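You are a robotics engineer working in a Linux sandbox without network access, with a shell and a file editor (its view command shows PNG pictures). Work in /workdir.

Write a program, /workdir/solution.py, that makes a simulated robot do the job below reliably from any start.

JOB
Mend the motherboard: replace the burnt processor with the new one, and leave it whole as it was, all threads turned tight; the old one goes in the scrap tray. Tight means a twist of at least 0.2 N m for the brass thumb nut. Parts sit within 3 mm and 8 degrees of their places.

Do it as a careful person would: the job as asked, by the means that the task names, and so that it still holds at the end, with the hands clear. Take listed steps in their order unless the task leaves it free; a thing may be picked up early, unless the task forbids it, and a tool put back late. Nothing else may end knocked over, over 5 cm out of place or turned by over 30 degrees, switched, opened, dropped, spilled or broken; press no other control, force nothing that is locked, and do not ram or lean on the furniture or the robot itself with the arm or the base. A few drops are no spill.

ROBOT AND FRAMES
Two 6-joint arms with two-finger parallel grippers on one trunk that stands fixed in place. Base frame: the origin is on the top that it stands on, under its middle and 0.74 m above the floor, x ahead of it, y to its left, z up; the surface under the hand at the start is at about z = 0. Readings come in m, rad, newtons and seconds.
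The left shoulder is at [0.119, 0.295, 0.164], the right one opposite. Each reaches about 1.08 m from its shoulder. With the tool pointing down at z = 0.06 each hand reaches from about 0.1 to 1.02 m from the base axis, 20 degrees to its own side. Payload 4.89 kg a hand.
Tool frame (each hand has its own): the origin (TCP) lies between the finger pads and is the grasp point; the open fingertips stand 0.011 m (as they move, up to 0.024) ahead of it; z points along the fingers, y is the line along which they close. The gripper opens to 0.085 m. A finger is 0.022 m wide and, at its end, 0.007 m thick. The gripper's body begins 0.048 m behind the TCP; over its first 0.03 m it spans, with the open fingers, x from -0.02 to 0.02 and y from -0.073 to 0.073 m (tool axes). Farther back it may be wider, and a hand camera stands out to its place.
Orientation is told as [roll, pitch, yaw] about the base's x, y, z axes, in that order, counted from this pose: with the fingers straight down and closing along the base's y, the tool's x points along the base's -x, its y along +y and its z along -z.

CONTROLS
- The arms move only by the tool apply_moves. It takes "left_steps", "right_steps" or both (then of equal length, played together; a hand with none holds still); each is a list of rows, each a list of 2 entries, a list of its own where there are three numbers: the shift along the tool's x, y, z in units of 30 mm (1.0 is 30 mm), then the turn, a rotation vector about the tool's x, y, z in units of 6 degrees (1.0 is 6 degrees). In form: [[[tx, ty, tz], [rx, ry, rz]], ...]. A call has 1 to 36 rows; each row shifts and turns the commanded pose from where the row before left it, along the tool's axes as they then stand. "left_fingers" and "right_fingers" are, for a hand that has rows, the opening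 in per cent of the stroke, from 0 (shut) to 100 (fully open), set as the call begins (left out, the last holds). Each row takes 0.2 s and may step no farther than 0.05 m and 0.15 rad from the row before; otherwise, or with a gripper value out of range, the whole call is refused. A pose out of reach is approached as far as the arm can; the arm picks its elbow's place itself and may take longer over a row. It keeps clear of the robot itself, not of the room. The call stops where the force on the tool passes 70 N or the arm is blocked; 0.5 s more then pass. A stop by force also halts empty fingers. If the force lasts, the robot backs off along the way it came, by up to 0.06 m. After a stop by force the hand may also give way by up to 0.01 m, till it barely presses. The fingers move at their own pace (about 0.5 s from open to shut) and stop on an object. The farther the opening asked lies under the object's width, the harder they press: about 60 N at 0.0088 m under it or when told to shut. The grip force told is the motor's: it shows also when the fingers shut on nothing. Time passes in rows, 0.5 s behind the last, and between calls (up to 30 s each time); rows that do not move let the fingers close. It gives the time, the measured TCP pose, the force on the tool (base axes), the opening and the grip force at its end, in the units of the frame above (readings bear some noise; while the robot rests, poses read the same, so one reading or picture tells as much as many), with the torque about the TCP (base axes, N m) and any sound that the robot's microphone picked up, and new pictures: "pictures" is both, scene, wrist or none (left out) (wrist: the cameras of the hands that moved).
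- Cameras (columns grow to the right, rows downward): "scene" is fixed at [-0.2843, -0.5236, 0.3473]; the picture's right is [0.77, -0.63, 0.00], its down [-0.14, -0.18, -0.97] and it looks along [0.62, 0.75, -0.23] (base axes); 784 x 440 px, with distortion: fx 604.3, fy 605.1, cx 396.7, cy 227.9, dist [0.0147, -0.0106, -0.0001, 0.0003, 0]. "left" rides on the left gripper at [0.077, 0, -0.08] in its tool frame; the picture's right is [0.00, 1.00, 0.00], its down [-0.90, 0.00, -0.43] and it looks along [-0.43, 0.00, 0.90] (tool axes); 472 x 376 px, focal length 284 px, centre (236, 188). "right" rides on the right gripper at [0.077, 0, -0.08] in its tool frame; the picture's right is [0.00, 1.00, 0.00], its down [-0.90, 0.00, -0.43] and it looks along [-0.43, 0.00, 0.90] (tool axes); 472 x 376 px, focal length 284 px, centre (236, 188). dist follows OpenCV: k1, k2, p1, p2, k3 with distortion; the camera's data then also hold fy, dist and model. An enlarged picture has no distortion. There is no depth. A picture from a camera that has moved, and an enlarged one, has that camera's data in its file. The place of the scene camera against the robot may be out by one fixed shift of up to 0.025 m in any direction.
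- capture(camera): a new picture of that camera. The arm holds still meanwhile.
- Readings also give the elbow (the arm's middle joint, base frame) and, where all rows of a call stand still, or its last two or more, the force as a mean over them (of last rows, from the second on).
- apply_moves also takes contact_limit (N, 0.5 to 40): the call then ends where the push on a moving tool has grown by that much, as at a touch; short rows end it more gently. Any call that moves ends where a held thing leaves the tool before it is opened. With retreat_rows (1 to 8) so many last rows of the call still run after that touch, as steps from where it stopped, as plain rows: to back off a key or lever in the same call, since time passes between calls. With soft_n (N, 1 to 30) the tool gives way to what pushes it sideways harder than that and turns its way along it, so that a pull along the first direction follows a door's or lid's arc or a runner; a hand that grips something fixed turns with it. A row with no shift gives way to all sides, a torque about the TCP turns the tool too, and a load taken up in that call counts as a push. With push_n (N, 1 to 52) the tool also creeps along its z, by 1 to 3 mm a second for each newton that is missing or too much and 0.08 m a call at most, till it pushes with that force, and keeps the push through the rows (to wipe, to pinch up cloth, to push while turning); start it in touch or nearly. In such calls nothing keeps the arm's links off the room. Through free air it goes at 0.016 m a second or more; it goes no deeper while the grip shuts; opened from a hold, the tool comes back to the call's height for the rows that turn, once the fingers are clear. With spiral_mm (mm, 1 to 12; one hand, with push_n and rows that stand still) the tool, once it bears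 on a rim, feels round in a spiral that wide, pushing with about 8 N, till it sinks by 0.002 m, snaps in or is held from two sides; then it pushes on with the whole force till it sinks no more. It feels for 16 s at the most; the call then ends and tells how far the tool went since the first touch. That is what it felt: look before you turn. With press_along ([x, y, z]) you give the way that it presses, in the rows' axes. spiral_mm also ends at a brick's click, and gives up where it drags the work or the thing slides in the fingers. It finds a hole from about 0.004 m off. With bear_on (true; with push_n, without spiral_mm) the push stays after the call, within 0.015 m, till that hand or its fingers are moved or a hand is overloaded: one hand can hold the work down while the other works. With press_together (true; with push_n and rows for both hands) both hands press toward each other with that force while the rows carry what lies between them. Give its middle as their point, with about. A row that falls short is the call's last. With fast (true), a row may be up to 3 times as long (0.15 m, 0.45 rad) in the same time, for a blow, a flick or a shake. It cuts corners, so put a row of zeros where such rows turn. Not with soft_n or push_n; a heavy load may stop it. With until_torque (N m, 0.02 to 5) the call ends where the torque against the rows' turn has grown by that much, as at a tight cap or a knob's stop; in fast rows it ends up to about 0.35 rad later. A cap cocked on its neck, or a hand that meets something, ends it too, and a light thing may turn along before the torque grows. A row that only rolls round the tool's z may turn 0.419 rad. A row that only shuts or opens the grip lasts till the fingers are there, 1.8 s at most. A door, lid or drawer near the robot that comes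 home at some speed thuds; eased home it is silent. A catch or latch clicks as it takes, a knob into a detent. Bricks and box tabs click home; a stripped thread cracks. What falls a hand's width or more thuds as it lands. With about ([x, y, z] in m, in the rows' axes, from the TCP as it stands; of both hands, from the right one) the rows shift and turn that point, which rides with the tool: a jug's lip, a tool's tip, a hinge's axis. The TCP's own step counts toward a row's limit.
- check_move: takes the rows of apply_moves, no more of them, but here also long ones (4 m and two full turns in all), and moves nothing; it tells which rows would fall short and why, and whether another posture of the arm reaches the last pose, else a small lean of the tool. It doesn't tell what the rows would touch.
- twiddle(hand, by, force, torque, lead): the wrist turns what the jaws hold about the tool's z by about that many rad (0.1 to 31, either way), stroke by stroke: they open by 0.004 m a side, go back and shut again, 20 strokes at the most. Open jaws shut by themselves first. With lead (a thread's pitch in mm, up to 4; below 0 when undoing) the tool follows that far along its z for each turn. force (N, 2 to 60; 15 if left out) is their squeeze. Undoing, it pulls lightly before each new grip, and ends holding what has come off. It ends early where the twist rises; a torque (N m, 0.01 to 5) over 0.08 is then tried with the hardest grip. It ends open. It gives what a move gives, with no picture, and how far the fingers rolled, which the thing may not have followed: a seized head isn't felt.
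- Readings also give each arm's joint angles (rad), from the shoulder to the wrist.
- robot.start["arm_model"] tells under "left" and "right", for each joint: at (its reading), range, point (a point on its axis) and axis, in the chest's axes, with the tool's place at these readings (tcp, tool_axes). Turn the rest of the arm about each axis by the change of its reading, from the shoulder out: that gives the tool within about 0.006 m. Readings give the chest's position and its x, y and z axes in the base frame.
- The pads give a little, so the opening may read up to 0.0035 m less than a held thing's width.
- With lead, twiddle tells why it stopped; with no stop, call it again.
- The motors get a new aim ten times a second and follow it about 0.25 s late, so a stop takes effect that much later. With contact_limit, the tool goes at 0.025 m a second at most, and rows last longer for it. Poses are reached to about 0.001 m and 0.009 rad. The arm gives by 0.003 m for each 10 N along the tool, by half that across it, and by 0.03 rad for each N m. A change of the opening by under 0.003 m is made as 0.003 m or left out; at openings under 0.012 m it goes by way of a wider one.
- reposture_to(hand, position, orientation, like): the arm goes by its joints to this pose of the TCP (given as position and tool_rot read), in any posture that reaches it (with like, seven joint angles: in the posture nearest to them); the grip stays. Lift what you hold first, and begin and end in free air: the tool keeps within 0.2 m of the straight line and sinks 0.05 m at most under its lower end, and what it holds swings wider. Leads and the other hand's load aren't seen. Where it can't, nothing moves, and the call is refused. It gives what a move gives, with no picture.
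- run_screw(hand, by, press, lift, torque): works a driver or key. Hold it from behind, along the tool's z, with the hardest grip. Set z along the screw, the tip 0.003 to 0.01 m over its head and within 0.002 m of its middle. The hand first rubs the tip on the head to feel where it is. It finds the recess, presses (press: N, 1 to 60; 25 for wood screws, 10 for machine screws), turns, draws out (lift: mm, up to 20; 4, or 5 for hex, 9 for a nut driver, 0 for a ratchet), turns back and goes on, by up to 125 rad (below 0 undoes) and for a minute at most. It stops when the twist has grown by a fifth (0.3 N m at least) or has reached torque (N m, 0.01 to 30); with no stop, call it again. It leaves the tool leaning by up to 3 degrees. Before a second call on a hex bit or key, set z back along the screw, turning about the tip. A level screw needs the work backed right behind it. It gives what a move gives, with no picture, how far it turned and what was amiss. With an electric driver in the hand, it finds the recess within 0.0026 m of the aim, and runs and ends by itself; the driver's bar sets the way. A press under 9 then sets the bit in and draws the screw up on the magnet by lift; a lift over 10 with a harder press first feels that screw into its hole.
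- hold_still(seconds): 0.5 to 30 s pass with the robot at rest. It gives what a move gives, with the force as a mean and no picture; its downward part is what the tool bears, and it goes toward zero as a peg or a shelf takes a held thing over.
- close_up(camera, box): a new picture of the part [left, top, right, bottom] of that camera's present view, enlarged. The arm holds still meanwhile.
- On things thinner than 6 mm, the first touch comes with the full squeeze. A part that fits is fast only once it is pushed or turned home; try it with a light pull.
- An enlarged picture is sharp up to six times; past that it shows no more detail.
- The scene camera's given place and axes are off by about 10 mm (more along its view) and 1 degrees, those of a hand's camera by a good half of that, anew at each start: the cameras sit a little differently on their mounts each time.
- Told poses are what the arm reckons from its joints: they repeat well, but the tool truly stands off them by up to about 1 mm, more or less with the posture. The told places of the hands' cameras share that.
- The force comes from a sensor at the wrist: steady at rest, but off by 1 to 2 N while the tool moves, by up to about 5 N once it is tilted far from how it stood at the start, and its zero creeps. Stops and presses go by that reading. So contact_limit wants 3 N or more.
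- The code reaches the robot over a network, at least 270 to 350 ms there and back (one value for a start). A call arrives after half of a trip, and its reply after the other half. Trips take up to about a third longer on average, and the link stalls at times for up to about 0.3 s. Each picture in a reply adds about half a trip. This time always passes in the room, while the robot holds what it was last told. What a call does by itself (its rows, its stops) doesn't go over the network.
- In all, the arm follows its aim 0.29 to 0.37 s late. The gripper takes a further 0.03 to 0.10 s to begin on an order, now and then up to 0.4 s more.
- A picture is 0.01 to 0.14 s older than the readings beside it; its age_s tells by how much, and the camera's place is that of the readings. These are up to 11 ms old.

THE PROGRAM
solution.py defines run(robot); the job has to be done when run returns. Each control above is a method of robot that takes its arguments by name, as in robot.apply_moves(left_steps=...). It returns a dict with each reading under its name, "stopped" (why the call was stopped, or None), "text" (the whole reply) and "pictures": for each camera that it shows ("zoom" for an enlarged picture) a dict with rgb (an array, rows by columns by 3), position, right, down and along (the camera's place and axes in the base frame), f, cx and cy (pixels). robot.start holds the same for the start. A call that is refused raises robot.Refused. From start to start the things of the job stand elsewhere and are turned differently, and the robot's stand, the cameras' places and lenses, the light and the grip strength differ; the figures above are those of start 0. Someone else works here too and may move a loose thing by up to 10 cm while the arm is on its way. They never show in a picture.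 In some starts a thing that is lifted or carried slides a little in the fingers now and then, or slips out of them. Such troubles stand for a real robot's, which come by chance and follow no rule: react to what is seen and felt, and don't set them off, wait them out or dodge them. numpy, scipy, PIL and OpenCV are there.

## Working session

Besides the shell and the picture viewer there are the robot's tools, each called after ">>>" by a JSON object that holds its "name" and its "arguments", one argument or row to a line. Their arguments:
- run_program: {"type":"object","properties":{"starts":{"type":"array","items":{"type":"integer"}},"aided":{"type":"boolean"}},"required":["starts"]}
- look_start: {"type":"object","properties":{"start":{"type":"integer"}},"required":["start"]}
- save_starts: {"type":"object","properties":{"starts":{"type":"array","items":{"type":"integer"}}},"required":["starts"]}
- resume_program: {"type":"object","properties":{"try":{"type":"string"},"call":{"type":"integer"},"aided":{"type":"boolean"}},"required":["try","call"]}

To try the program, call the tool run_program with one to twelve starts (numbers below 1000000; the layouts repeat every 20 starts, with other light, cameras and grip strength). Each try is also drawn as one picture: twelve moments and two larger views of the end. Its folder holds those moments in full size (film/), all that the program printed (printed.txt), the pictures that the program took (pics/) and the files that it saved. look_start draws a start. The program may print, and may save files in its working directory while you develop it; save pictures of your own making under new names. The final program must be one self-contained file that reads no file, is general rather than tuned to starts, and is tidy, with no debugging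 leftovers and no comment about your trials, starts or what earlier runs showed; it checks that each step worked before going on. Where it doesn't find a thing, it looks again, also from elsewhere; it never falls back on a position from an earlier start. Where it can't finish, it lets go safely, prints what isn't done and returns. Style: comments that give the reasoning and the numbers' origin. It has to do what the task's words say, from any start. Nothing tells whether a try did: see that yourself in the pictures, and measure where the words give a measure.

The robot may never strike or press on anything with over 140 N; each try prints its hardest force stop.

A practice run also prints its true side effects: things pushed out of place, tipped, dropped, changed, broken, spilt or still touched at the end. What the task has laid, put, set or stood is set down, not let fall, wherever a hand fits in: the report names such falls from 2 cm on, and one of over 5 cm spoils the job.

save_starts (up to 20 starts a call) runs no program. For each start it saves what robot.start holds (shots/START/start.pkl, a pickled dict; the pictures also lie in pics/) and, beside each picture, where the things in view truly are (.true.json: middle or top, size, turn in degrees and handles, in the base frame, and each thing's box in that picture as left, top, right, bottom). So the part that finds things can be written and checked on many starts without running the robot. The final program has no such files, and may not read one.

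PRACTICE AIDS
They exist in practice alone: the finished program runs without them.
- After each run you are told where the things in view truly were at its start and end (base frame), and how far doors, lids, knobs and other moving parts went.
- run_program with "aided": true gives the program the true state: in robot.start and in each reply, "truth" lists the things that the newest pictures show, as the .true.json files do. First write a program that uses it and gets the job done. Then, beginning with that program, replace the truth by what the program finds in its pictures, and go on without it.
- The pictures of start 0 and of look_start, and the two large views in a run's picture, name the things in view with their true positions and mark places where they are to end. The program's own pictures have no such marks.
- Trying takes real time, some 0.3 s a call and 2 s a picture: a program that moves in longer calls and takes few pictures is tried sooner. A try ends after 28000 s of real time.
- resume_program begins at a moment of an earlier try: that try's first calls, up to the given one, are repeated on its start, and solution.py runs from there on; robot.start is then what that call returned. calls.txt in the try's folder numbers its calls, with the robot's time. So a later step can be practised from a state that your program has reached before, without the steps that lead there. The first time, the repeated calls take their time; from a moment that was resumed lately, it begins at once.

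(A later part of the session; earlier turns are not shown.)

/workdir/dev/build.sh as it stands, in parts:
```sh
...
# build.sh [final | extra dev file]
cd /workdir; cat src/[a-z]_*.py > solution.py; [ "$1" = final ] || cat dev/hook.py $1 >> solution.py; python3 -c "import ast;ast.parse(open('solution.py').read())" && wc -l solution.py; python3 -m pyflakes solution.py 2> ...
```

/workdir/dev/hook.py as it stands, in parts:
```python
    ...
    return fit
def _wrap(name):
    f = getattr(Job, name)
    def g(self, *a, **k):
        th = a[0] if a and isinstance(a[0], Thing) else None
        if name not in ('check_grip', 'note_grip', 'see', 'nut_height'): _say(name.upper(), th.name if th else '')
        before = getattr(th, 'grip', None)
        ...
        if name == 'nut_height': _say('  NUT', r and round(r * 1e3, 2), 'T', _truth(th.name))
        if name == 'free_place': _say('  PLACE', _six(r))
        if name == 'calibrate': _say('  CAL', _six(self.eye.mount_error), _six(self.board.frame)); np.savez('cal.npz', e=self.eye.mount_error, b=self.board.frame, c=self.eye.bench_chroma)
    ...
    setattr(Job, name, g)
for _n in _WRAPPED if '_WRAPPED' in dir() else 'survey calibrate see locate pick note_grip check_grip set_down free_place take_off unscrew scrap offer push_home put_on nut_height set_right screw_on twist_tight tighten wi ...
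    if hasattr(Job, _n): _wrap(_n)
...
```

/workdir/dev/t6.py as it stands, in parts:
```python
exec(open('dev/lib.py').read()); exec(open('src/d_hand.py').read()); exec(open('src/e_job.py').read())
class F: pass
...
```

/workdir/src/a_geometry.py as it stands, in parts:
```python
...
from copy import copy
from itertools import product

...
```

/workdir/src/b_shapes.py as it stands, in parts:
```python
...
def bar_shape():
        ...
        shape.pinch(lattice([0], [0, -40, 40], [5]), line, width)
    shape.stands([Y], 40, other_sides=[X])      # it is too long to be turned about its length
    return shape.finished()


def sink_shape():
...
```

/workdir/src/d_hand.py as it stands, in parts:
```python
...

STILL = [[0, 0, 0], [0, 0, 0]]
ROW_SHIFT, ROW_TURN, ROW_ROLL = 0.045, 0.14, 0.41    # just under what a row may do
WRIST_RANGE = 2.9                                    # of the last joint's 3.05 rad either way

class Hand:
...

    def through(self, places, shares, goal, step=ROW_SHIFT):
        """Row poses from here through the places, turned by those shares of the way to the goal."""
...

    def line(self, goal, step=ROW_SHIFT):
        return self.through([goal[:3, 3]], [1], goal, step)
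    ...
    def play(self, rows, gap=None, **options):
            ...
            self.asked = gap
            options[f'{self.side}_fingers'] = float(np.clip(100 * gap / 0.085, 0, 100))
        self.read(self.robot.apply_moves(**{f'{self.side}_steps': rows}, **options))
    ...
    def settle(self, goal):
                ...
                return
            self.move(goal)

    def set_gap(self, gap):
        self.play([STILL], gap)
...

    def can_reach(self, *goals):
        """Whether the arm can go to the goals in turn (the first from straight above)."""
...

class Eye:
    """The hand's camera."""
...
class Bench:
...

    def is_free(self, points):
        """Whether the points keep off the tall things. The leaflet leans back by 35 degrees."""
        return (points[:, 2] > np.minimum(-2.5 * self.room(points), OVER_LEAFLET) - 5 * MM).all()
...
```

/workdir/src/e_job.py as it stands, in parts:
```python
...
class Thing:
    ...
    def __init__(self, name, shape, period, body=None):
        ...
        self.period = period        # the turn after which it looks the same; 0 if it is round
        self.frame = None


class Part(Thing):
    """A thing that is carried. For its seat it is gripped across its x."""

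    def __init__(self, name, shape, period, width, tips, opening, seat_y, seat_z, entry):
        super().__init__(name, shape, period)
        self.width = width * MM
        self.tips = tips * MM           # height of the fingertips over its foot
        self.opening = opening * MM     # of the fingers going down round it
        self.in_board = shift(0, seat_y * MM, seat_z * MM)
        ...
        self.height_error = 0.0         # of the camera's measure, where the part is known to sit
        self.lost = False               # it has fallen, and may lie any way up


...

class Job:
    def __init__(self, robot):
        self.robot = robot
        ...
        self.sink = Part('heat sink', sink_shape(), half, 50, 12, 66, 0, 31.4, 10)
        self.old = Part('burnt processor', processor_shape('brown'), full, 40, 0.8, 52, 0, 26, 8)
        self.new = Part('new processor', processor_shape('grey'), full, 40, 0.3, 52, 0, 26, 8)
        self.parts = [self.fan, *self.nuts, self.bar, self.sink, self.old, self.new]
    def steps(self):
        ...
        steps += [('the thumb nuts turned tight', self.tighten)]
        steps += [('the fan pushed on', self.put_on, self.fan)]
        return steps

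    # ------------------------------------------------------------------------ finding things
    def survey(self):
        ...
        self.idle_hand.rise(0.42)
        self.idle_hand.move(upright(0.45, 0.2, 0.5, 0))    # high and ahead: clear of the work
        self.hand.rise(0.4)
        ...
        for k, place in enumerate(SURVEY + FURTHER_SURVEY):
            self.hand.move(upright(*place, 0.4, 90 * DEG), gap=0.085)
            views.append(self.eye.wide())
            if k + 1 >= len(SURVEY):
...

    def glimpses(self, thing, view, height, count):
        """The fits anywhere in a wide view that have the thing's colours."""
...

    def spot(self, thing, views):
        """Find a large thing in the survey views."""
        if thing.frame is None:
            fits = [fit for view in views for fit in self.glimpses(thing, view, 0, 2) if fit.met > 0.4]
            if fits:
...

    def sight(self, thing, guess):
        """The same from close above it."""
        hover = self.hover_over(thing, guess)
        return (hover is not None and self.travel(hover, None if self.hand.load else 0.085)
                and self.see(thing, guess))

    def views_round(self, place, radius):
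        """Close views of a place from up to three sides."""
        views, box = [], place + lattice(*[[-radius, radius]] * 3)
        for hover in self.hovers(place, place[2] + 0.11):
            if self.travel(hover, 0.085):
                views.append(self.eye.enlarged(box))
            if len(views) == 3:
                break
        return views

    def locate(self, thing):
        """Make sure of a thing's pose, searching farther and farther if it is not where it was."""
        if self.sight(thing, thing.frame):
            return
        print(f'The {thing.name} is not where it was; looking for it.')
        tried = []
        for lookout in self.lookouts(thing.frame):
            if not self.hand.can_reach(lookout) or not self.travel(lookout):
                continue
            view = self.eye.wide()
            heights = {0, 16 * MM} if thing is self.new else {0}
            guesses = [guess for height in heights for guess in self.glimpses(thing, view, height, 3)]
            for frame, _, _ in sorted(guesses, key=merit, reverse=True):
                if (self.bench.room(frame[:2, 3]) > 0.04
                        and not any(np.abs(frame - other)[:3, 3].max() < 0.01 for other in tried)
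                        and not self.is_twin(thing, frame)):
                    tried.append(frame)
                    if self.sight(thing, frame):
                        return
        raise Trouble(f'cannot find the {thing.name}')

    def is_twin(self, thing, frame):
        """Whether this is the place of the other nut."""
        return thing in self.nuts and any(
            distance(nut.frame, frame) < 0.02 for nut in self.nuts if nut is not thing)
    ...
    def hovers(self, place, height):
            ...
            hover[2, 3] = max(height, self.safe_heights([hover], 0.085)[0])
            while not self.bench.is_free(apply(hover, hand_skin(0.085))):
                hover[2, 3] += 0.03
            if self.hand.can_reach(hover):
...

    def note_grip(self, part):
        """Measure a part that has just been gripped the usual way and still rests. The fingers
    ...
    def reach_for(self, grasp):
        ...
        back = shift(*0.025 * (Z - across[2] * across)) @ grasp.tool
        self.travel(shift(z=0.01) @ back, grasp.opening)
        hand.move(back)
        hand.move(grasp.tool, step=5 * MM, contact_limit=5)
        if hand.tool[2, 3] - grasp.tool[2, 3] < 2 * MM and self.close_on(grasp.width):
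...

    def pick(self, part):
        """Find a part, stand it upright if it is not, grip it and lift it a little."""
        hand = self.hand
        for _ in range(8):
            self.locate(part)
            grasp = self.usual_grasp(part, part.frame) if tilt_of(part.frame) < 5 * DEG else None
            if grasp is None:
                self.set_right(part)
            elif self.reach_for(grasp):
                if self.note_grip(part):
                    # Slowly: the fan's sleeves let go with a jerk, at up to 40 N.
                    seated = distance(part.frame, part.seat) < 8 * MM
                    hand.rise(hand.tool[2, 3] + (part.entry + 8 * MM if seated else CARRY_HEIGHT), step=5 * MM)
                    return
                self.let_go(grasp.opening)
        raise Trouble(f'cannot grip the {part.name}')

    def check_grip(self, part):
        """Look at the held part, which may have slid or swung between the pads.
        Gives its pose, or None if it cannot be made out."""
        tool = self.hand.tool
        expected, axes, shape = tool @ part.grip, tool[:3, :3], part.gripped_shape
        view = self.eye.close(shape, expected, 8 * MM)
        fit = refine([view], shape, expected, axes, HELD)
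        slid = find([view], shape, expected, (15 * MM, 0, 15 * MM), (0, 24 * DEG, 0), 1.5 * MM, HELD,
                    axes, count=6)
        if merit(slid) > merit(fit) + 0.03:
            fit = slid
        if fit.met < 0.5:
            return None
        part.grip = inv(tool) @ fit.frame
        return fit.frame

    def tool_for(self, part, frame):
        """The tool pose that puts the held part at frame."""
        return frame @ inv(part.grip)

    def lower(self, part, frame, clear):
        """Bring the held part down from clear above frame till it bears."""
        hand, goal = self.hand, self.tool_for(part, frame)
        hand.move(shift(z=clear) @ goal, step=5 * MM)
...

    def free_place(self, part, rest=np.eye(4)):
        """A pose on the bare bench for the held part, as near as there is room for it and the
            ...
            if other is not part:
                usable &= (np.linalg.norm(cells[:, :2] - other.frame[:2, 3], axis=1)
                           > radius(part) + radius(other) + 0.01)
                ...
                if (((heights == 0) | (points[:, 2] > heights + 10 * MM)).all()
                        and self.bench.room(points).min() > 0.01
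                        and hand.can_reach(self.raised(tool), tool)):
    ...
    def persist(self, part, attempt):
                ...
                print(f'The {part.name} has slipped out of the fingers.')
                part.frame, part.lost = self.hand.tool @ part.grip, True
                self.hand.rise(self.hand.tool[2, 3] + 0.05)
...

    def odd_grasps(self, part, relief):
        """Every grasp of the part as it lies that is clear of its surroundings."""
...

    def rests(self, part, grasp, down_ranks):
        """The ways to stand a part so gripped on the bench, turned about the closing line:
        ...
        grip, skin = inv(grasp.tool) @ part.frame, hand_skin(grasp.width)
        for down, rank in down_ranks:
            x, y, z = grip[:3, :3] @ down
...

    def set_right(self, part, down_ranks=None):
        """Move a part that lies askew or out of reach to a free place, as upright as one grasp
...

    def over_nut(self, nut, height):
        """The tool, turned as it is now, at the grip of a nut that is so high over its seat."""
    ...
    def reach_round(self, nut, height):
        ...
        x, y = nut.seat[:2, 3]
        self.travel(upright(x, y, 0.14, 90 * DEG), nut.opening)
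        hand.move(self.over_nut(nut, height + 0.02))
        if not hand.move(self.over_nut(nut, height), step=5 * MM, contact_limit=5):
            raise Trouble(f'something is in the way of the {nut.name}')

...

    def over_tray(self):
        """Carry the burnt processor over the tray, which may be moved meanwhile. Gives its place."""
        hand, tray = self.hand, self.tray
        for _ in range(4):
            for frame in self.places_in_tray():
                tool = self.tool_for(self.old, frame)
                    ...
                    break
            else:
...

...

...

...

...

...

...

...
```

View /workdir/pics/m.png

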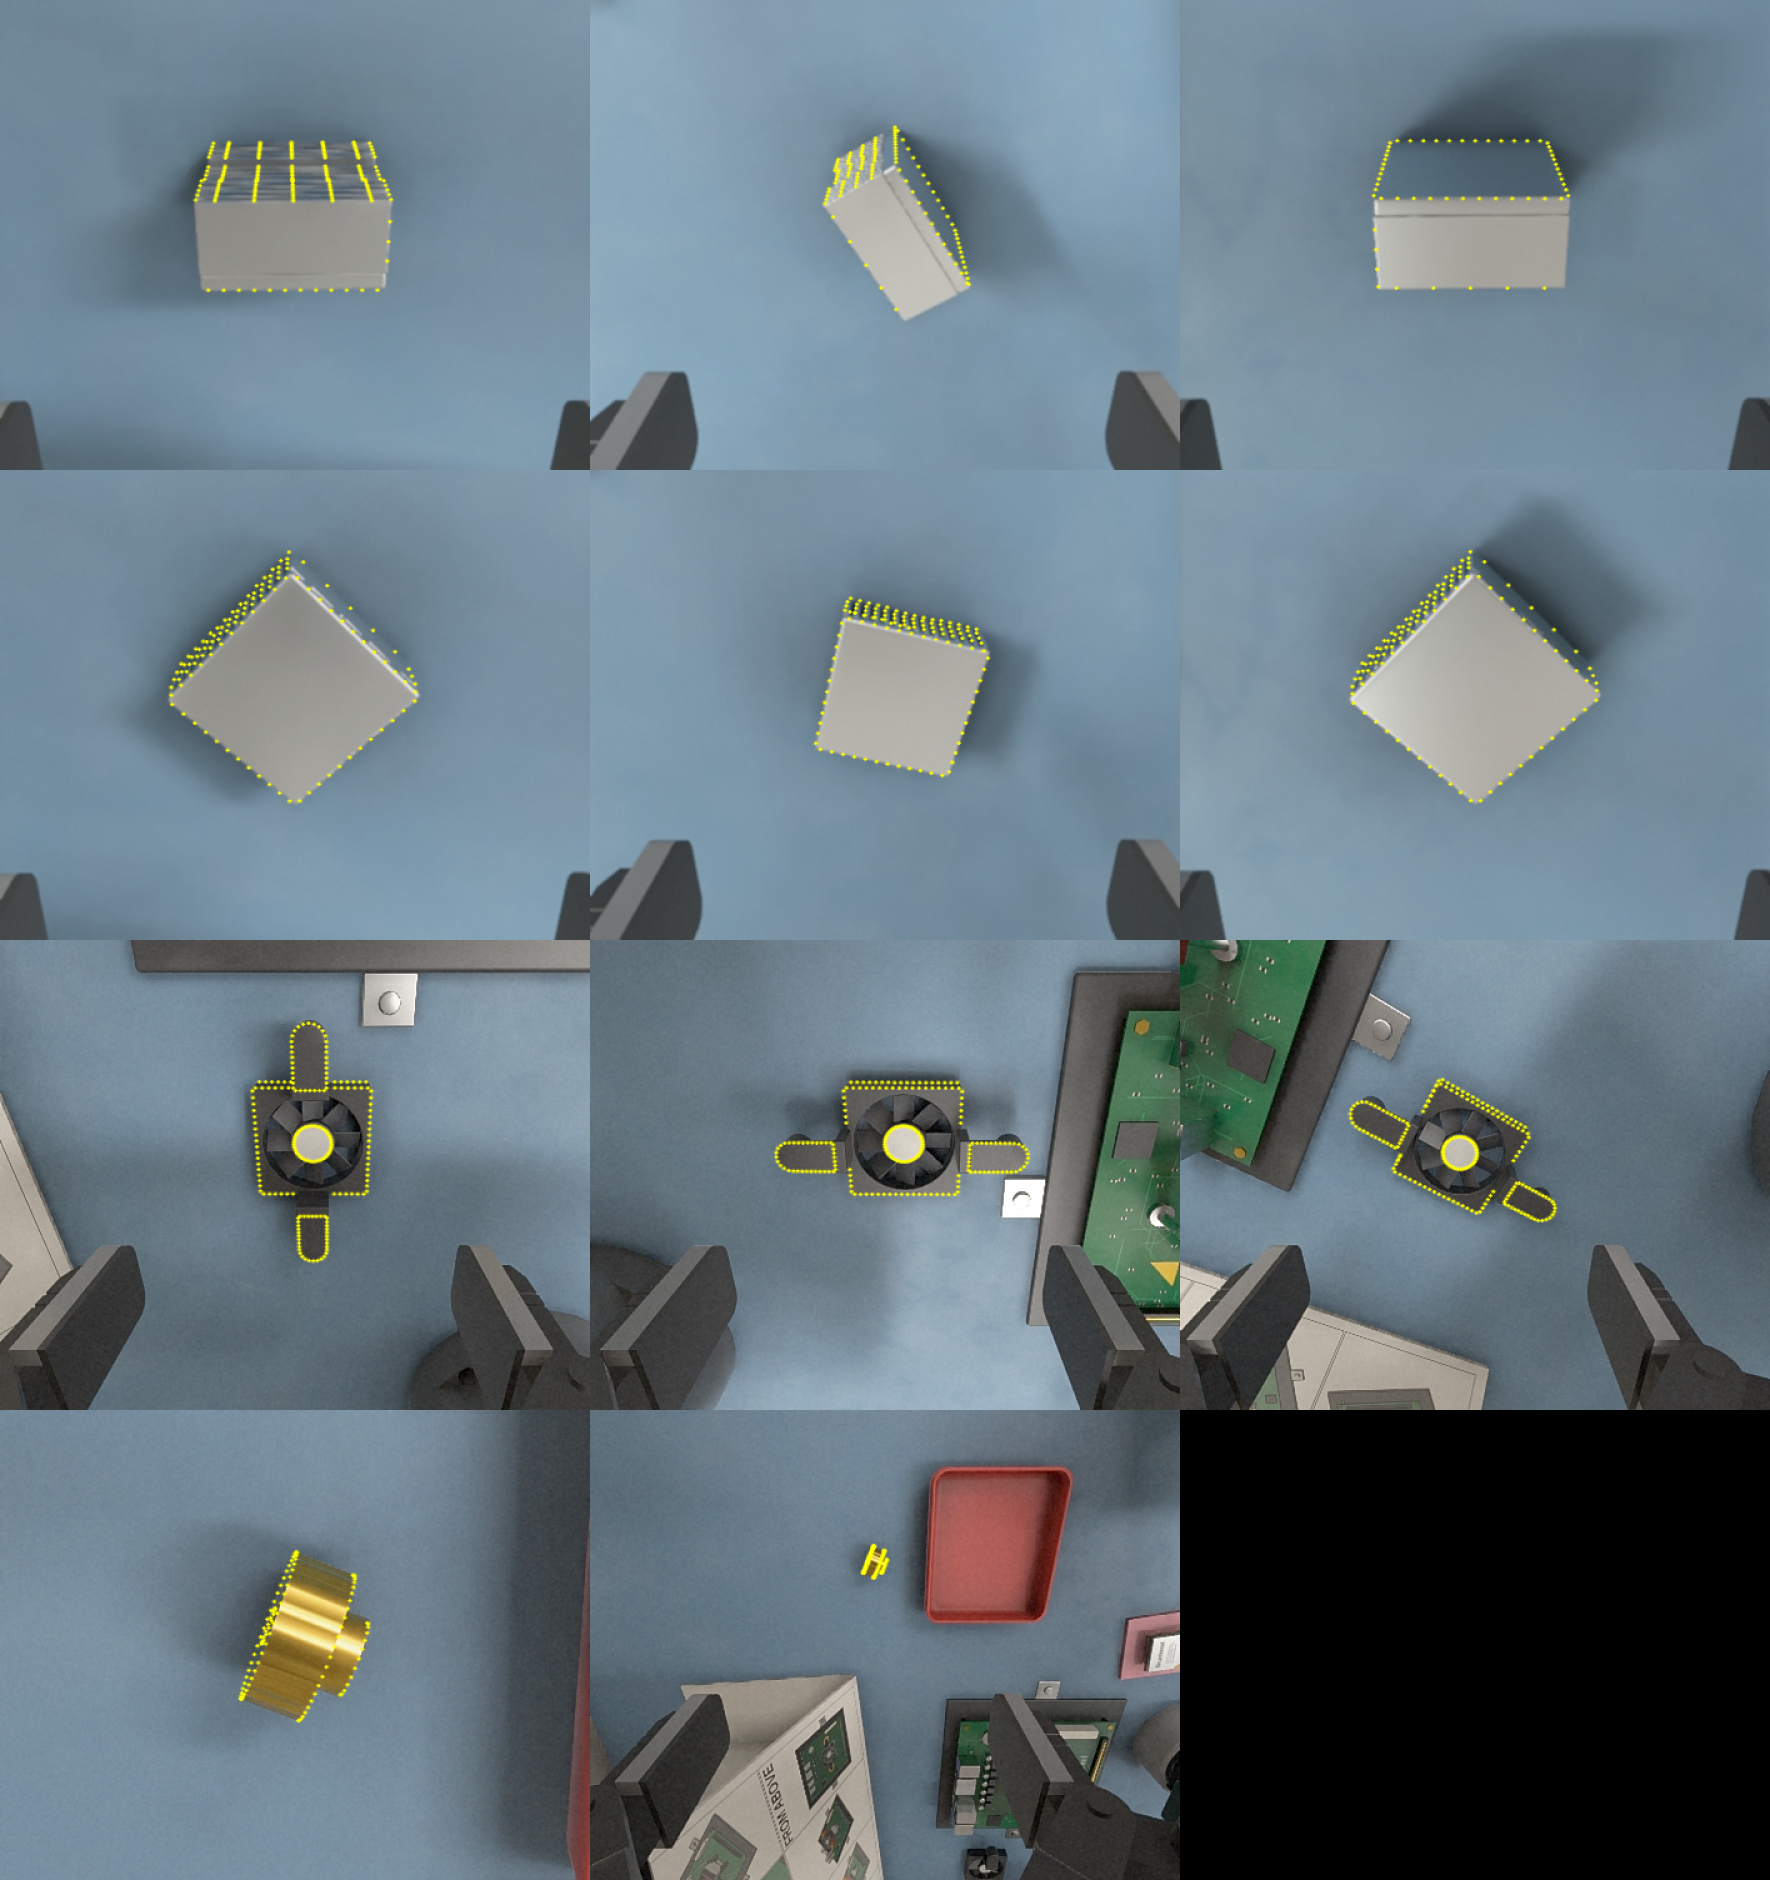

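```bash
cd /workdir && python3 - <<'E'
exec(open('/workdir/dev/ed.py').read())
edit('src/b_shapes.py')
rep("""    shape.stands([Y], 40, other_sides=[X])      # it is too long to be turned about its length
""","""    shape.stands([Y], 40, other_sides=[X])      # it is too long to be turned about its length
    shape.downs[1] = (Z, 0)                     # its top and its foot are alike
    del shape.ways_up[1]
""")
save()
edit('src/d_hand.py')
between("    def through(self","    def line(self",'''    def stations(self, places, shares, angle, step):
        """Rows of (x, y, z, share of the turn) from here through the places.
        A place that is given twice makes a pause, so that the corner there is not cut."""
        result = [np.r_[self.tool[:3, 3], 0]]
        for station in np.c_[places, shares]:
            leg = station - result[-1]
            count = int(max(np.linalg.norm(leg[:3]) / step, leg[3] * angle / ROW_TURN) - 1e-6) + 1
            result += list(np.linspace(result[-1], station, count + 1)[1:])
        return np.array(result[1:])

    def through(self, places, shares, goal, step=ROW_SHIFT):
        """Row poses from here through the places, turned by those shares of the way to the goal."""
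        axes_at, angle = self.turning(goal)
        return [pose(axes_at(share), place) for *place, share in self.stations(places, shares, angle, step)]

''')
between("    def can_reach(self","class Eye",'''    def can_follow(self, path):
        """The check takes longer rows than a move, so every few poses will do."""
        path = path[::-(len(path) // 16 + 1)][::-1]
        text = self.robot.check_move(**{f'{self.side}_steps': self.rows(path)})['text']
        return 'every row is in reach' in text

    def can_reach(self, goal, *beyond):
        """Whether the arm can go to the goal from straight above, and on from there."""
        if abs(self.wrist_at(goal)) > WRIST_RANGE:
            return False
        height = max(self.tool[2, 3], goal[2, 3])
        places = [[*self.tool[:2, 3], height], [*goal[:2, 3], height], goal[:3, 3]]
        return self.can_follow(self.through(places, [0, 1, 1], goal, step=0.3)[::-3][::-1] + list(beyond))


''')
rep('''    def is_free(self, points):''','''    def intrusion(self, points):
        """How far the points reach into the tall things; -2 cm if they keep well off."""
        return -self.room(points[points[:, 2] < OVER_LEAFLET]).min(initial=0.02)

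    def is_free(self, points):''')
rep('''        """Whether the points keep off the tall things. The leaflet leans back by 35 degrees."""''','''        """Whether the points keep off the tall things, whose outline is wider than their tops."""''')
save()

edit('src/e_job.py')
rep("""        self.frame = None


class Part""","""        self.frame = None
        self.doubtful = False       # it may lie anywhere, and any way up

    def middle(self):
        return apply(self.frame, self.shape.middle)

    def is_upright(self):
        return tilt_of(self.frame) < 4 * DEG


class Part""")
rep("""        self.lost = False               # it has fallen, and may lie any way up
""","""
    def is_seated(self, frame):
        return np.linalg.norm((frame - self.seat)[:3, 3]) < 9 * MM
""")
rep("processor_shape('brown'), full, 40, 0.8, 52","processor_shape('brown', 'olive'), full, 40, -3, 52")
rep("processor_shape('grey'), full, 40, 0.3, 52","processor_shape('grey', 'green'), full, 40, -3, 52")
rep("""        steps += [('the fan pushed on', self.put_on, self.fan)]
""","""        steps += [('the fan pushed on', self.put_on, self.fan)]
        steps += [('the scrap tray checked', self.check_scrap)]
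""")
rep("self.idle_hand.move(upright(0.45, 0.2, 0.5, 0))    # high and ahead: clear of the work","self.idle_hand.move(upright(0.45, 0.3, 0.7, 0))    # higher than the working wrist gets")
between("    def glimpses(self","    def spot(self",'''    def glimpses(self, thing, view, count, way_up=np.eye(4), height=0):
        """The fits anywhere in a wide view that have the thing's colours."""
        eye, shape = view.camera[:3, 3], thing.shape
        middle = eye + view.camera[:3, 2] * (height - eye[2]) / view.camera[2, 2]
        reach = 0.7 * eye[2]
        swing = thing.period / 2 if abs(way_up[2, 2]) > 0.5 else np.pi
        fits = find_all([view], shape, lying(shape, way_up, middle), (reach, reach, 0), (0, 0, swing),
                        max(shape.radius / 12, 4 * MM), RESTING, count=count)
        return [fit for fit in fits if fit.colour > 0.45]

''')
rep("self.glimpses(thing, view, 0, 2) if fit.met > 0.4]","self.glimpses(thing, view, 2) if fit.met > 0.4]")
between("    def sight(self","    def note_grip(self",'''    def sight(self, thing, guess):
        """The same from close above it; for a part, from straight over its grasp."""
        grasp = self.usual_grasp(thing, guess) if isinstance(thing, Part) else None
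        hover = self.raised(grasp.tool) if grasp else next(self.hovers(guess[:3, 3], 0.15), None)
        return hover is not None and self.travel(hover, OPEN) and self.see(thing, guess)

    def views_round(self, place, radius, count):
        """Close views of a place from different sides."""
        views, corners = [], place + lattice(*[[-radius, radius]] * 3)
        for hover in self.hovers(place, place[2] + 0.11):
            if self.travel(hover, OPEN):
                views.append(self.eye.enlarged(corners))
            if len(views) == count:
                break
        return views

    def inspect(self, thing, place, proof):
        """Whether the thing lies about there in any pose, with that share of its edges showing."""
        views = self.views_round(place, thing.shape.radius + 0.02, 3)
        if len(views) < 2:
            return False
        frame, colour, met = find_anyhow(views, thing.shape, thing.period, place)
        if met < proof or colour < 0.35 or self.is_another(thing, apply(frame, thing.shape.middle)):
            return False
        if not thing.period:    # a round thing's x is free: take the level one
            frame = frame @ turn(z=np.arctan2(-frame[2, 0], frame[2, 1]))
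        thing.frame, thing.doubtful = frame, False
        if thing.is_upright() and frame[2, 3] < 2 * MM:
            thing.frame = shift(*frame[:2, 3]) @ turn(z=yaw_of(frame))      # flat on the bench
        return True

    def is_another(self, thing, middle):
        """Whether that is the middle of another part, or of the socket, which looks like a processor."""
        others = [part.middle() for part in self.parts if part is not thing and not part.doubtful]
        socket = apply(self.board.frame, [0, 0, 21 * MM])
        return np.linalg.norm(np.array([socket, *others]) - middle, axis=1).min() < 6 * MM

    def suspects(self, thing, view):
        """Places in a wide view where the thing may lie, on the bench or on something, the likeliest first."""
        fits = [fit for way_up, height in product(thing.shape.ways_up, (0, 0.025))
                for fit in self.glimpses(thing, view, 4, way_up, height)]
        places = []
        for frame, _, _ in sorted(fits, key=merit, reverse=True):
            middle = apply(frame, thing.shape.middle)
            known = [part.middle() for part in self.parts if part is not thing and part.shape.skin.shape == thing.shape.skin.shape]
            if (self.bench.room(middle) > -0.02         # the leaflet has pictures of the parts
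                    and all(np.linalg.norm((middle - other)[:2]) > 0.018 for other in known + places)):
                places.append(np.r_[middle[:2], apply(frame, thing.shape.skin)[:, 2].min()])
        return places[:3]

    def locate(self, thing):
        """Make sure of a thing's pose, searching farther and farther if it is not as it was."""
        if not thing.doubtful and thing.is_upright() and self.sight(thing, thing.frame):
            return
        print(f'Looking for the {thing.name}.')
        last = np.r_[thing.middle()[:2], np.clip(thing.frame[2, 3], 0, 0.03)]
        thing.doubtful = True
        for yaw, proof in ((90, 0.55), (0, 0.42)):
            tried = []
            for lookout in self.lookouts(last, yaw * DEG):
                if not (self.hand.can_reach(lookout) and self.travel(lookout, OPEN)):
                    continue
                for place in self.suspects(thing, self.eye.wide()) + [last]:
                    if all(np.linalg.norm((place - other)[:2]) > 0.018 for other in tried):
                        tried.append(place)
                        if self.inspect(thing, place, proof):
                            return
        raise Trouble(f'cannot find the {thing.name}')

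    def lookouts(self, near, yaw):
        """Poses for wide views of the bench, the nearest first."""
        places = lattice(np.arange(0.1, 0.7, 0.05), np.arange(-0.8, 0.5, 0.05))
        usable = (self.bench.room(places) > ROOM - 0.02) & self.within_reach(places)
        chosen = []
        for place in sorted(places[usable], key=lambda place: np.linalg.norm(place - near[:2])):
            if all(np.linalg.norm(place - other) > 0.14 for other in chosen):
                chosen.append(place)
        return [upright(*place, 0.25, yaw) for place in chosen]

    def hovers(self, place, height):
        """Poses with the camera on different sides of a place."""
        outward = place[:2] - self.hand.base
        over = self.hand.base + outward * max(1, (INNER_REACH + 0.01) / np.linalg.norm(outward))
        for yaw in (90, -30, 180, -90, 30, 135):
            hover = upright(*over, height, yaw * DEG)
            hover[2, 3] = max(height, self.safe_heights([hover], OPEN)[0])
            if self.bench.intrusion(apply(hover, hand_skin(OPEN))) > 0:
                hover[2, 3] = OVER_LEAFLET + 0.02
            if self.hand.can_reach(hover):
                yield hover

    # ------------------------------------------------------------------------ getting about

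    def within_reach(self, places):
        reach = np.linalg.norm(places[..., :2] - self.hand.base, axis=-1)
        return (reach > INNER_REACH + 0.02) & (reach < 0.75)

    def relief(self, margin, without=None):
        return Relief([thing for thing in (self.board, self.tray, self.pad, *self.parts)
                       if thing not in (without, self.hand.load)], margin)

    def skin(self, gap=None):
        """Points on the outside of the hand and its load, in the tool's frame."""
        part = self.hand.load
        if part:
            return np.r_[hand_skin(self.hand.gap), apply(part.grip, part.shape.skin)]
        return np.r_[hand_skin(self.hand.gap), hand_skin(gap or self.hand.gap)]

    def safe_heights(self, tools, gap=None):
        """The lowest TCP heights at which the hand may move sideways through these poses."""
        if self.hand.load:
            relief, clear = self.relief(12 * MM), CARRY_HEIGHT
        else:
            relief, clear = self.relief(26 * MM), 35 * MM
        skin = self.skin(gap)
        return np.array([tool[2, 3] - relief.clearance(apply(tool, skin)) + clear for tool in tools])

    def bend(self, a, b, inner_reach):
        """Where the best way between two places bends. Each centimetre too near to a tall thing or
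        to the arm's own axis makes a way count three times longer. A load goes round things
        rather than over them."""
        bends = np.r_[[(a + b) / 2], self.bench.cells[::7, :2]]
        relief, cost = self.relief(30 * MM), 0
        for end in (a, b):
            leg = end + np.linspace(0, 1, 16)[:, None, None] * (bends - end)
            cramp = (np.maximum(ROOM - self.bench.room(leg), 0)
                     + np.maximum(inner_reach - np.linalg.norm(leg - self.hand.base, axis=2), 0))
            toll = 1 + 300 * cramp + (60 * relief.under(leg) if self.hand.load else 0)
            cost += toll.mean(0) * np.linalg.norm(bends - end, axis=1)
        return bends[cost.argmin()]

    def ways(self, goal, gap):
        """Paths to a pose, round tall things and over low ones, the best first. They differ in
        their bend and in where the tool turns; the last ones go over everything."""
        hand, skin = self.hand, self.skin(gap)
        step = CARRY_STEP if hand.load else ROW_SHIFT
        start, end = hand.tool[:3, 3], goal[:3, 3]
        axes_at, angle = hand.turning(goal)
        if distance(hand.tool, goal) < 4 * MM and angle < 4 * DEG:      # all but straight up or down
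            yield hand.line(goal, step)
        allowed = max(self.bench.intrusion(apply(tool, skin)) for tool in (hand.tool, goal)) + Bench.CELL
        bends = [self.bend(start[:2], end[:2], reach) for reach in (INNER_REACH, INNER_REACH + 0.1)]
        for lift, bend in product((0, OVER_LEAFLET), (*bends, self.board.frame[:2, 3])):
            corners = np.repeat([start, [*bend, start[2]], [*end[:2], start[2]]], 2, axis=0)
            first, second = (np.linalg.norm(bend - place[:2]) + 1e-6 for place in (start, end))
            even = first / (first + second)
            for shares in ((0, 0, even, even, 1, 1), (0, 0, 0, 1, 1, 1), (0, 1, 1, 1, 1, 1), (0, 0, 0, 0, 0, 1)):
                way = hand.stations(corners, shares, angle, step)
                heights = self.safe_heights([pose(axes_at(share), place) for *place, share in way], gap) + lift
                heights[[0, -1]] = np.maximum(heights[[0, -1]], [start[2], end[2]])
                # Climb and sink at a slope of 1.5; in a turn the camera goes round at 0.1 m.
                gone = np.cumsum(np.linalg.norm(np.diff(way, axis=0, prepend=way[:1]) * [1, 1, 0, 0.1 * angle], axis=1))
                way[:, 2] = (heights - 1.5 * np.abs(gone - gone[:, None])).max(1)
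                way = np.r_[way[:1], way, [[*end, 1]]]
                path = hand.through(way[:, :3], way[:, 3], goal, min(1.5 * step, ROW_SHIFT + 2 * MM))
                if max(self.bench.intrusion(apply(tool, skin)) for tool in path) <= allowed:
                    yield path

    def travel(self, goal, gap=None):
        """Go to a pose; an empty hand takes that opening on the way. True if it got there."""
        gap = None if self.hand.load else gap
        path = next(filter(self.hand.can_follow, self.ways(goal, gap)), None)
        return path is not None and self.hand.follow(path, gap)

    def raised(self, tool):
        """The pose over this one from which its surroundings are in good view."""
        return shift(z=0.07) @ tool

    # ------------------------------------------------------------------------ holding things

    def usual_grasp(self, part, frame, failed=()):
        """The grasp of an upright part that suits its seat, or None if there is no way to it.
        Close to the arm's own base the tool has to lean; that is about the closing line,
        so the pads stay flat."""
        relief, skin = self.relief(2 * MM, part), np.r_[hand_skin(part.opening), hand_skin(part.width)]
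        if part.period:
            yaws = (90, -90)
        else:
            frame, yaws = shift(*frame[:3, 3]), (90, 0, 180, -90, 45, 135, -45, -135)
        for lean, yaw in product((0, -15, 15, -24, 24), yaws):
            tool = (frame @ upright(0, 0, part.tips, yaw * DEG) @ turn(y=lean * DEG)
                    @ shift(z=-tip_lead(part.width)))
            if not part.is_seated(frame):
                points = apply(tool, skin)
                lack = max(0.7 * MM - relief.clearance(points), 0)
                if lack > 4.5 * MM - min(part.tips, 0) or not self.bench.is_free(points):
                    continue
                tool = shift(z=lack) @ tool
            if is_new(tool, failed) and self.hand.can_reach(self.raised(tool), tool):
                return Grasp(tool, part.width, part.opening)
        return None

    def close_on(self, width, squeeze=HARD_GRIP):
        """Shut the fingers. True if they stop at that width."""
        self.hand.set_gap(max(width - squeeze, 0))
        return -3.2 * MM < self.hand.gap - width < 2 * MM

''')
between("        self.travel(shift(z=0.01) @ back, grasp.opening)","        hand.move(back)\n",'''        if not self.travel(shift(z=0.01) @ back, grasp.opening):
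            return False
''')
between("    def pick(self","    def free_place(self",'''    def pick(self, part):
        """Find a part, stand it upright if it is not, grip it and lift it a little."""
        hand, failed = self.hand, []
        for _ in range(10):
            self.locate(part)
            grasp = self.usual_grasp(part, part.frame, failed) if part.is_upright() else None
            if grasp is None:
                self.set_right(part, failed)
                continue
            if self.reach_for(grasp):
                if self.note_grip(part):
                    # Slowly: the fan's sleeves let go with a jerk, at up to 40 N.
                    lift = part.entry + 8 * MM if part.is_seated(part.frame) else CARRY_HEIGHT
                    hand.rise(hand.tool[2, 3] + lift, step=5 * MM)
                    return
                self.let_go(grasp.opening)
            failed.append(grasp.tool)
            part.doubtful = True
        raise Trouble(f'cannot grip the {part.name}')

    def check_grip(self, part):
        """Look at the held part, which may have slid or swung between the pads.
        Gives its pose, or None if it cannot be made out."""
        tool = self.hand.tool
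        expected, axes, shape = tool @ part.grip, tool[:3, :3], part.gripped_shape
        view = self.eye.close(shape, expected, 12 * MM)
        fit = refine([view], shape, expected, axes, HELD)
        slid = find([view], shape, expected, (15 * MM, 0, 15 * MM), (0, 42 * DEG, 0), 1.5 * MM, SLID,
                    axes, count=6)
        if merit(slid) > merit(fit) + 0.04:
            fit = slid
        if fit.met < 0.5:
            return None
        part.grip = inv(tool) @ fit.frame
        return fit.frame

    def tool_for(self, part, frame):
        """The tool pose that puts the held part at frame."""
        return frame @ inv(part.grip)

    def lower(self, goal):
        """Go down to a pose, or till the load bears. The arm gives 0.3 mm a newton and stops
        0.3 s late, so 2 mm rows overshoot by under 10 N."""
        self.hand.move(shift(z=-1.5 * MM) @ goal, step=2 * MM, contact_limit=5)

    def let_go(self, opening):
        hand = self.hand
        hand.release(opening)
        hand.move(shift(z=0.025) @ hand.tool, step=0.01)

    def set_down(self, part, frame):
        """Carry the held part to a level place and stand it there. False if there is no way."""
        hand, goal = self.hand, self.tool_for(part, frame)
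        if not self.travel(shift(z=CARRY_HEIGHT + 6 * MM) @ goal):
            return False
        self.lower(goal)
        part.frame = shift(*(hand.tool - goal)[:2, 3]) @ frame
        # If it bears early, it has slid or something lies there.
        part.doubtful = hand.tool[2, 3] - goal[2, 3] > 4 * MM - min(part.tips, 0)
        self.let_go(min(hand.gap + 12 * MM, OPEN))
        return True

    def put_away(self, part, rest=np.eye(4)):
        """Stand the held part on the bench."""
        for _ in range(5):
            frame = self.free_place(part, rest)
            done = self.set_down(part, frame)
            if not done or part.doubtful:
                self.bench.bare &= np.linalg.norm(self.bench.cells[:, :2] - frame[:2, 3], axis=1) > 0.04
            if done:
                return
        raise Trouble(f'no way to put the {part.name} down')

''')
rep("hand_skin(0.085)\n        unturned","hand_skin(OPEN)\n        unturned")
rep("and self.bench.room(points).min() > 0.01","and self.bench.intrusion(points) < -0.01")
rep("usable &= (np.linalg.norm(cells[:, :2] - other.frame[:2, 3], axis=1)","usable &= (np.linalg.norm(cells[:, :2] - other.middle()[:2], axis=1)")
rep("part.frame, part.lost = self.hand.tool @ part.grip, True","part.frame, part.doubtful = self.hand.tool @ part.grip, True")
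between("    def odd_grasps(self","    def rests(self",'''    def odd_grasps(self, part):
        """Every grasp of the part as it lies that is clear of its surroundings, with its drawbacks."""
        relief, outside = self.relief(2 * MM, part), apply(part.frame, part.shape.skin)
        for middle, line, width in part.shape.pinches:
            middle, line = apply(part.frame, middle), part.frame[:3, :3] @ line
            if abs(line[2]) > 0.6:
                continue
            opening = min(width + 12 * MM, OPEN)
            skin, fingers = np.r_[hand_skin(opening), hand_skin(width)], finger_solids(opening)
            down = line[2] * line - Z
            down /= np.linalg.norm(down)
            for across, lean, aside in product((line, -line), LEANS, span(9 * MM, 4.5 * MM)):
                base = pose(np.array([np.cross(across, down), across, down]).T, middle) @ turn(y=lean)
                for depth in np.array([10, 7, 4, 2, 0]) * MM:      # of the fingertips past the middle
                    tool = base @ shift(aside, 0, depth - tip_lead(width))
                    points, held = apply(tool, skin), apply(inv(tool), outside)
                    # The part must keep off the palm and lie nowhere in the open fingers' way down.
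                    if (relief.clearance(points) > 0.8 * MM and self.bench.is_free(points)
                            and ((held[:, 2] > -42 * MM) | (held[:, 0] < -45 * MM)).all()
                            and not blocked(held, down @ tool[:3, :3], fingers).any()):
                        yield (Grasp(tool, width, opening),
                               abs(lean) + 2 * abs(line[2]) + 30 * abs(aside) - 80 * depth)

''')
rep("def rests(self, part, grasp, down_ranks):","def rests(self, part, grasp):")
rep("for down, rank in down_ranks:","for down, rank in part.shape.downs:")
between("    def set_right(self","    def over_nut(self",'''    def set_right(self, part, failed):
        """Move a part that lies askew or hemmed in to a free place, as upright as one grasp
        allows. The tool can lean by little more than a right angle in all, so a part that is
        upside down is stood on its side first."""
        hand, tried = self.hand, list(failed)
        plans = [(10 * rank + cost + 0.5 * abs(lean), grasp, rest) for grasp, cost in self.odd_grasps(part)
                 for rank, lean, rest in self.rests(part, grasp)]
        for _, grasp, rest in sorted(plans, key=lambda plan: plan[0]):
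            if is_new(grasp.tool, tried):
                if hand.can_reach(self.raised(grasp.tool), grasp.tool):
                    break
                tried.append(grasp.tool)
        else:
            return self.drag_out(part)
        if self.reach_for(grasp):
            part.grip, hand.load = inv(grasp.tool) @ part.frame, part
            hand.rise(hand.tool[2, 3] + CARRY_HEIGHT, step=5 * MM)
            self.put_away(part, rest)
        else:
            failed.append(grasp.tool)
        part.doubtful = True

    def drag_out(self, part):
        """Draw a part that the fingers cannot get round towards open ground, with the shut
        fingertips on its top."""
        hand, relief = self.hand, self.relief(14 * MM, part)
        outside, (x, y, z) = apply(part.frame, part.shape.skin), part.middle()

        def crowding(pull):
            return (relief.under(outside + pull).mean() + 0.1 * np.linalg.norm(pull)
                    + 0.3 * max(ROOM - self.bench.room(part.middle() + pull), 0))

        pull = min((np.r_[pull, 0] for reach in (0.015, 0.03) for pull in circle(reach, count=16)), key=crowding)
        top = outside[:, 2].max()
        for lean, yaw in product((0, -20, 20), (90, 0, 180, -90)):
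            tool = upright(x, y, top, yaw * DEG) @ turn(y=lean * DEG) @ shift(z=-tip_lead(0))
            if (self.bench.is_free(apply(tool, hand_skin(0))) and hand.can_reach(self.raised(tool), tool)
                    and self.travel(shift(z=0.012) @ tool, gap=0)):
                break
        else:
            raise Trouble(f'cannot reach the {part.name}')
        self.lower(shift(z=z - top) @ tool)
        hand.move(shift(*pull) @ hand.tool, step=3 * MM, push_n=3)
        hand.rise(hand.tool[2, 3] + 0.04)
        part.frame, part.doubtful = shift(*pull) @ part.frame, True

    # ------------------------------------------------------------------------ taking apart

    def take_off(self, part):
        def attempt():
            if part.doubtful:
                self.locate(part)
            if part in self.nuts and part.is_seated(part.frame):
                self.unscrew(part)
            else:
                self.pick(part)
            self.put_away(part)
            self.locate(part)
            return part.is_upright() and part.frame[2, 3] < 2 * MM

        self.persist(part, attempt)

''')
rep("""        self.travel(upright(x, y, 0.14, 90 * DEG), nut.opening)
        hand.move(self.over_nut(nut, height + 0.02))
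        if not hand.move(self.over_nut(nut, height), step=5 * MM, contact_limit=5):
""","""        if not (self.travel(upright(x, y, 0.14, 90 * DEG), nut.opening)
                and hand.move(self.over_nut(nut, height + 0.02))
                and hand.move(self.over_nut(nut, height), step=5 * MM, contact_limit=5)):
""")
between("    def over_tray(self","    def push_home(self",'''    def over_tray(self):
        """Carry the burnt processor over the tray, which may be moved meanwhile. Gives its place,
        or None if there is no way with this grasp."""
        hand, tray = self.hand, self.tray
        for _ in range(4):
            for frame in self.places_in_tray():
                tool = self.tool_for(self.old, frame)
                if (abs(hand.wrist_at(tool) - hand.wrist) < 2.4 and hand.can_reach(self.raised(tool), tool)
                        and self.travel(shift(z=26 * MM + CARRY_HEIGHT) @ tool)):       # over the rim
                    break
            else:
                return None
            before = tray.frame
            if not self.see(tray, before):
                self.locate(tray)
            elif distance(before, tray.frame) < 4 * MM:
                return frame
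        return None

    def is_scrapped(self):
        self.locate(self.tray)
        self.locate(self.old)
        x, y, z = apply(inv(self.tray.frame), self.old.middle())
        return abs(x) < 50 * MM and abs(y) < 40 * MM and z < 15 * MM

    def scrap(self):
        old = self.old

        def attempt():
            self.locate(self.tray)
            self.pick(old)
            frame = self.over_tray()
            if frame is None or not self.set_down(old, frame):
                self.put_away(old)
                return False
            old.frame = shift(*old.frame[:2, 3], 4 * MM) @ turn(z=yaw_of(old.frame))     # on its floor
            return self.is_scrapped()

        self.persist(old, attempt)

    def check_scrap(self):
        if not self.is_scrapped():
            self.scrap()

    # ------------------------------------------------------------------------ putting together

    def offer(self, part, target):
        """Bring the held part into its guides or onto its studs. True once it is down at target."""
        hand = self.hand
        clear = part.entry - (target[2, 3] - part.seat[2, 3]) + 2 * MM
        rim = 9 * MM if part is self.fan else 1.2 * MM      # the fan's sleeves grip on the last part
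        if not self.travel(shift(z=clear + 8 * MM) @ self.tool_for(part, target)):
            return False
        for _ in range(3):
            now = self.check_grip(part)
            if now is None or tilt_of(now) > 7 * DEG:       # it has swung: better gripped anew
                return False
            goal = self.tool_for(part, target)
            hand.move(shift(z=clear) @ goal, step=5 * MM, contact_limit=8)
            hand.settle(shift(z=clear) @ goal)
            self.lower(goal)
            now = self.check_grip(part)
            if now is not None and now[2, 3] - target[2, 3] > rim:
                hand.play([STILL] * 2, push_n=6, spiral_mm=4)       # it bears on a rim: feel round
                now = self.check_grip(part)
            if part is self.fan and now is not None and distance(now, target) < 2.5 * MM:
                now = self.push_home(part)
            # One camera tells a part that has slid to about 3 mm along its line of sight.
            if now is not None and np.linalg.norm((now - target)[:3, 3]) < 3.5 * MM:
                return True
            hand.rise(goal[2, 3] + clear + 8 * MM, step=5 * MM)
        return False

''')
between("    def put_on(self","    def screw_on(self",'''    def misfit(self, part):
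        """How far any corner of a part is over or under its seat, seen from two sides."""
        shape = part.shape
        views = self.views_round(apply(part.seat, shape.middle), shape.radius, 2)
        fit = find(views, shape, part.seat, [2 * MM] * 3, [3 * DEG] * 3, 1 * MM, LOOSE, count=2)
        if fit.met < 0.45 or distance(fit.frame, part.seat) > 2.5 * MM:
            part.doubtful = True
            return np.inf
        part.frame = fit.frame
        return np.abs(apply(fit.frame, shape.corners()) - apply(part.seat, shape.corners()))[:, 2].max()

    def put_on(self, part):
        # The lowest rim is 2 mm high. What measures the same when seated anew is the camera's error.
        tolerances = chain([1.5 * MM, 2 * MM], repeat(2.8 * MM))

        def attempt():
            self.pick(part)
            # A nut slides down the stud as far as the thread's start.
            target = shift(z=THREAD * (part in self.nuts)) @ part.seat
            if not self.offer(part, target):
                self.put_away(part)
                return False
            part.frame = target
            if part in self.nuts:
                self.hand.release(part.opening)
                return True
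            self.let_go(part.opening)
            return self.misfit(part) < next(tolerances)

        self.persist(part, attempt)

''')
rep("self.set_down(hand.load, self.free_place(hand.load))","self.put_away(hand.load)")
rep("hand.rise(0.32, gap=0.085)","hand.rise(0.32, gap=OPEN)")
rep("gap=0.085)\n            views.append","gap=OPEN)\n            views.append")
rep('''class Job:
''','''def is_new(tool, tried):
    """Whether a tool pose differs from all those tried, by 8 degrees or 12 mm."""
    return all(np.abs(tool - other)[:3, :3].max() > 0.14 or np.abs(tool - other)[:3, 3].max() > 12 * MM
               for other in tried)


class Job:
''')
save()
edit('src/d_hand.py')
rep("STILL = [[0, 0, 0], [0, 0, 0]]\n","STILL = [[0, 0, 0], [0, 0, 0]]\nOPEN = 0.085\n")
rep("100 * gap / 0.085","100 * gap / OPEN")
rep("""                return
            self.move(goal)
""","""                return
            self.move(goal, contact_limit=8)
""")
save()
edit('src/a_geometry.py')
rep("from itertools import product","from itertools import chain, product, repeat")
save()
edit('dev/hook.py')
rep("offer push_home put_on nut_height set_right","offer push_home put_on nut_height set_right drag_out inspect suspects misfit travel")
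rep("('check_grip', 'note_grip', 'see', 'nut_height')","('check_grip', 'note_grip', 'see', 'nut_height', 'suspects', 'misfit', 'travel', 'inspect')")
rep("        if name == 'free_place'","""        if name == 'inspect': _say('  INSPECT', th.name, r, 'at', np.round(a[1] * 1e3), _J.get('any'), 'T', _truth(th.name))
        if name == 'suspects': _say('  SUSPECTS pic', _J.get('pic'), [np.round(p * 1e3).astype(int).tolist() for p in r], 'T', _truth(th.name))
        if name == 'misfit': _say('  MISFIT', th.name, round(r * 1e3, 2), _six(inv(th.seat) @ th.frame), 'T', _truth(th.name))
        if name == 'travel' and not r: _say('  PRINT no way to', _six(a[0] @ DOWN))
        if name == 'free_place'""")
rep("def _wrap(name):","""_anyhow = find_anyhow
def find_anyhow(views, shape, *a):
    global find
    loud, find = find, _find; t = _time.process_time()
    fit = _anyhow(views, shape, *a); find = loud
    _J['any'] = 'pic %s mid %s tilt %.0f col %.2f met %.2f t %.0f' % (_J.get('pic'), np.round(apply(fit.frame, shape.middle) * 1e3, 1), tilt_of(fit.frame) / DEG, fit.colour, fit.met, _time.process_time() - t)
    return fit
def _wrap(name):""")
save()
E
dev/build.sh; cat dev/mock.py
```

```text
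1978 solution.py
# a dry run against a fake robot, to catch typos: true poses are taken as believed
import sys,pickle,os; os.chdir('/tmp'); src=open('/workdir/solution.py').read(); exec(src)
st=pickle.load(open('/workdir/shots/4/start.pkl','rb'))
class R:
    Refused=KeyError
    def __init__(s):
        s.start=st; s.rep=dict(st); s.T={k:pose(Rotation.from_euler('xyz',st[k+'_tool_rot']).as_matrix(),st[k+'_position'])@DOWN for k in ('left','right')}; s.t=0
    def apply_moves(s,**k):
        for side in ('left','right'):
            rows=k.get(side+'_steps',[]); assert len(rows)<=36
            for a,b in rows:
                a,b=np.array(a)*.03,np.array(b)*6*DEG; assert np.linalg.norm(a)<=.05 and (np.linalg.norm(b)<=.15 or not any(b[:2])),(a,b)
                y0=yaw_of(s.T[side]@DOWN); s.T[side]=s.T[side]@twist(np.r_[a,b]); s.t+=.2
            s.t+=.9*bool(rows)
            s.rep[side+'_position']=s.T[side][:3,3]; s.rep[side+'_tool_rot']=Rotation.from_matrix((s.T[side]@DOWN)[:3,:3]).as_euler('xyz')
            x,y=apply(s.T[side],[0,0,-.25])[:2]-[.06,-.42]
            if side=='right': s.rep['right_joint angles']=[0]*6+[wrap(np.arctan2(y,x)-.28-yaw_of(s.T[side]@DOWN))]
            if side+'_fingers' in k: s.rep[side+'_finger_gap']=k[side+'_fingers']*.00085+getattr(s,'squeeze',0); s.squeeze=0
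        return dict(s.rep,stopped=None,text='',clock=s.t)
    def twiddle(s,**k): return dict(s.rep,stopped=None,text='torque asked for',clock=s.t)
    def check_move(s,**k): return dict(text='every row is in reach')
    def capture(s,**k): return dict(pictures={'right':st['pictures']['right']},text='')
    def close_up(s,**k): return dict(pictures={'zoom':st['pictures']['right']},text='')
r=R()
def find(views,shape,guess,*a,**k): return Fit(guess,1,1)
def refine(views,shape,guess,*a,**k): return Fit(guess,1,1)
def as_seen(v,s,f): return s
def survey(self):
    self.board.frame=shift(.165,.05); self.tray.frame=shift(.25,-.22)@turn(z=np.pi/2); self.pad.frame=shift(.063,-.121)@turn(z=.15); self.eye.bench_chroma=np.zeros(2)
    c=self.bench.cells; self.bench.bare=(c[:,0]>-.06)&(c[:,0]<.68)&(np.abs(c[:,1]-.05)<.7)&~((c[:,0]>.36)&(np.abs(c[:,1]-.13)<.21))&(np.linalg.norm(c[:,:2]-[.06,-.42],axis=1)>.09)&(np.linalg.norm(c[:,:2],axis=1)>.05)
    self.bench.finish((self.board,self.tray,self.pad))
    for p in self.parts: p.seat=p.frame=self.board.frame@p.in_board
    self.new.frame=self.pad.frame@shift(z=.016)
Job.survey=survey
_c=Job.close_on
def close_on(self,w,sq=HARD_GRIP): r.squeeze=min(sq,w); return _c(self,w,sq)
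Job.close_on=close_on
_J['truth']=[dict(name='fan nut bar sink new burnt',centre=[0,0,0],yaw=0)]
class _Robot(_Robot):
    def __getattr__(s,n):
        f=super().__getattr__(n)
        def g(**k):
            t=_J['truth']; x=f(**k); _J['truth']=t; return x
        return g
_start_number=lambda r:int(sys.argv[1])
run(r); print('done',r.t)
```

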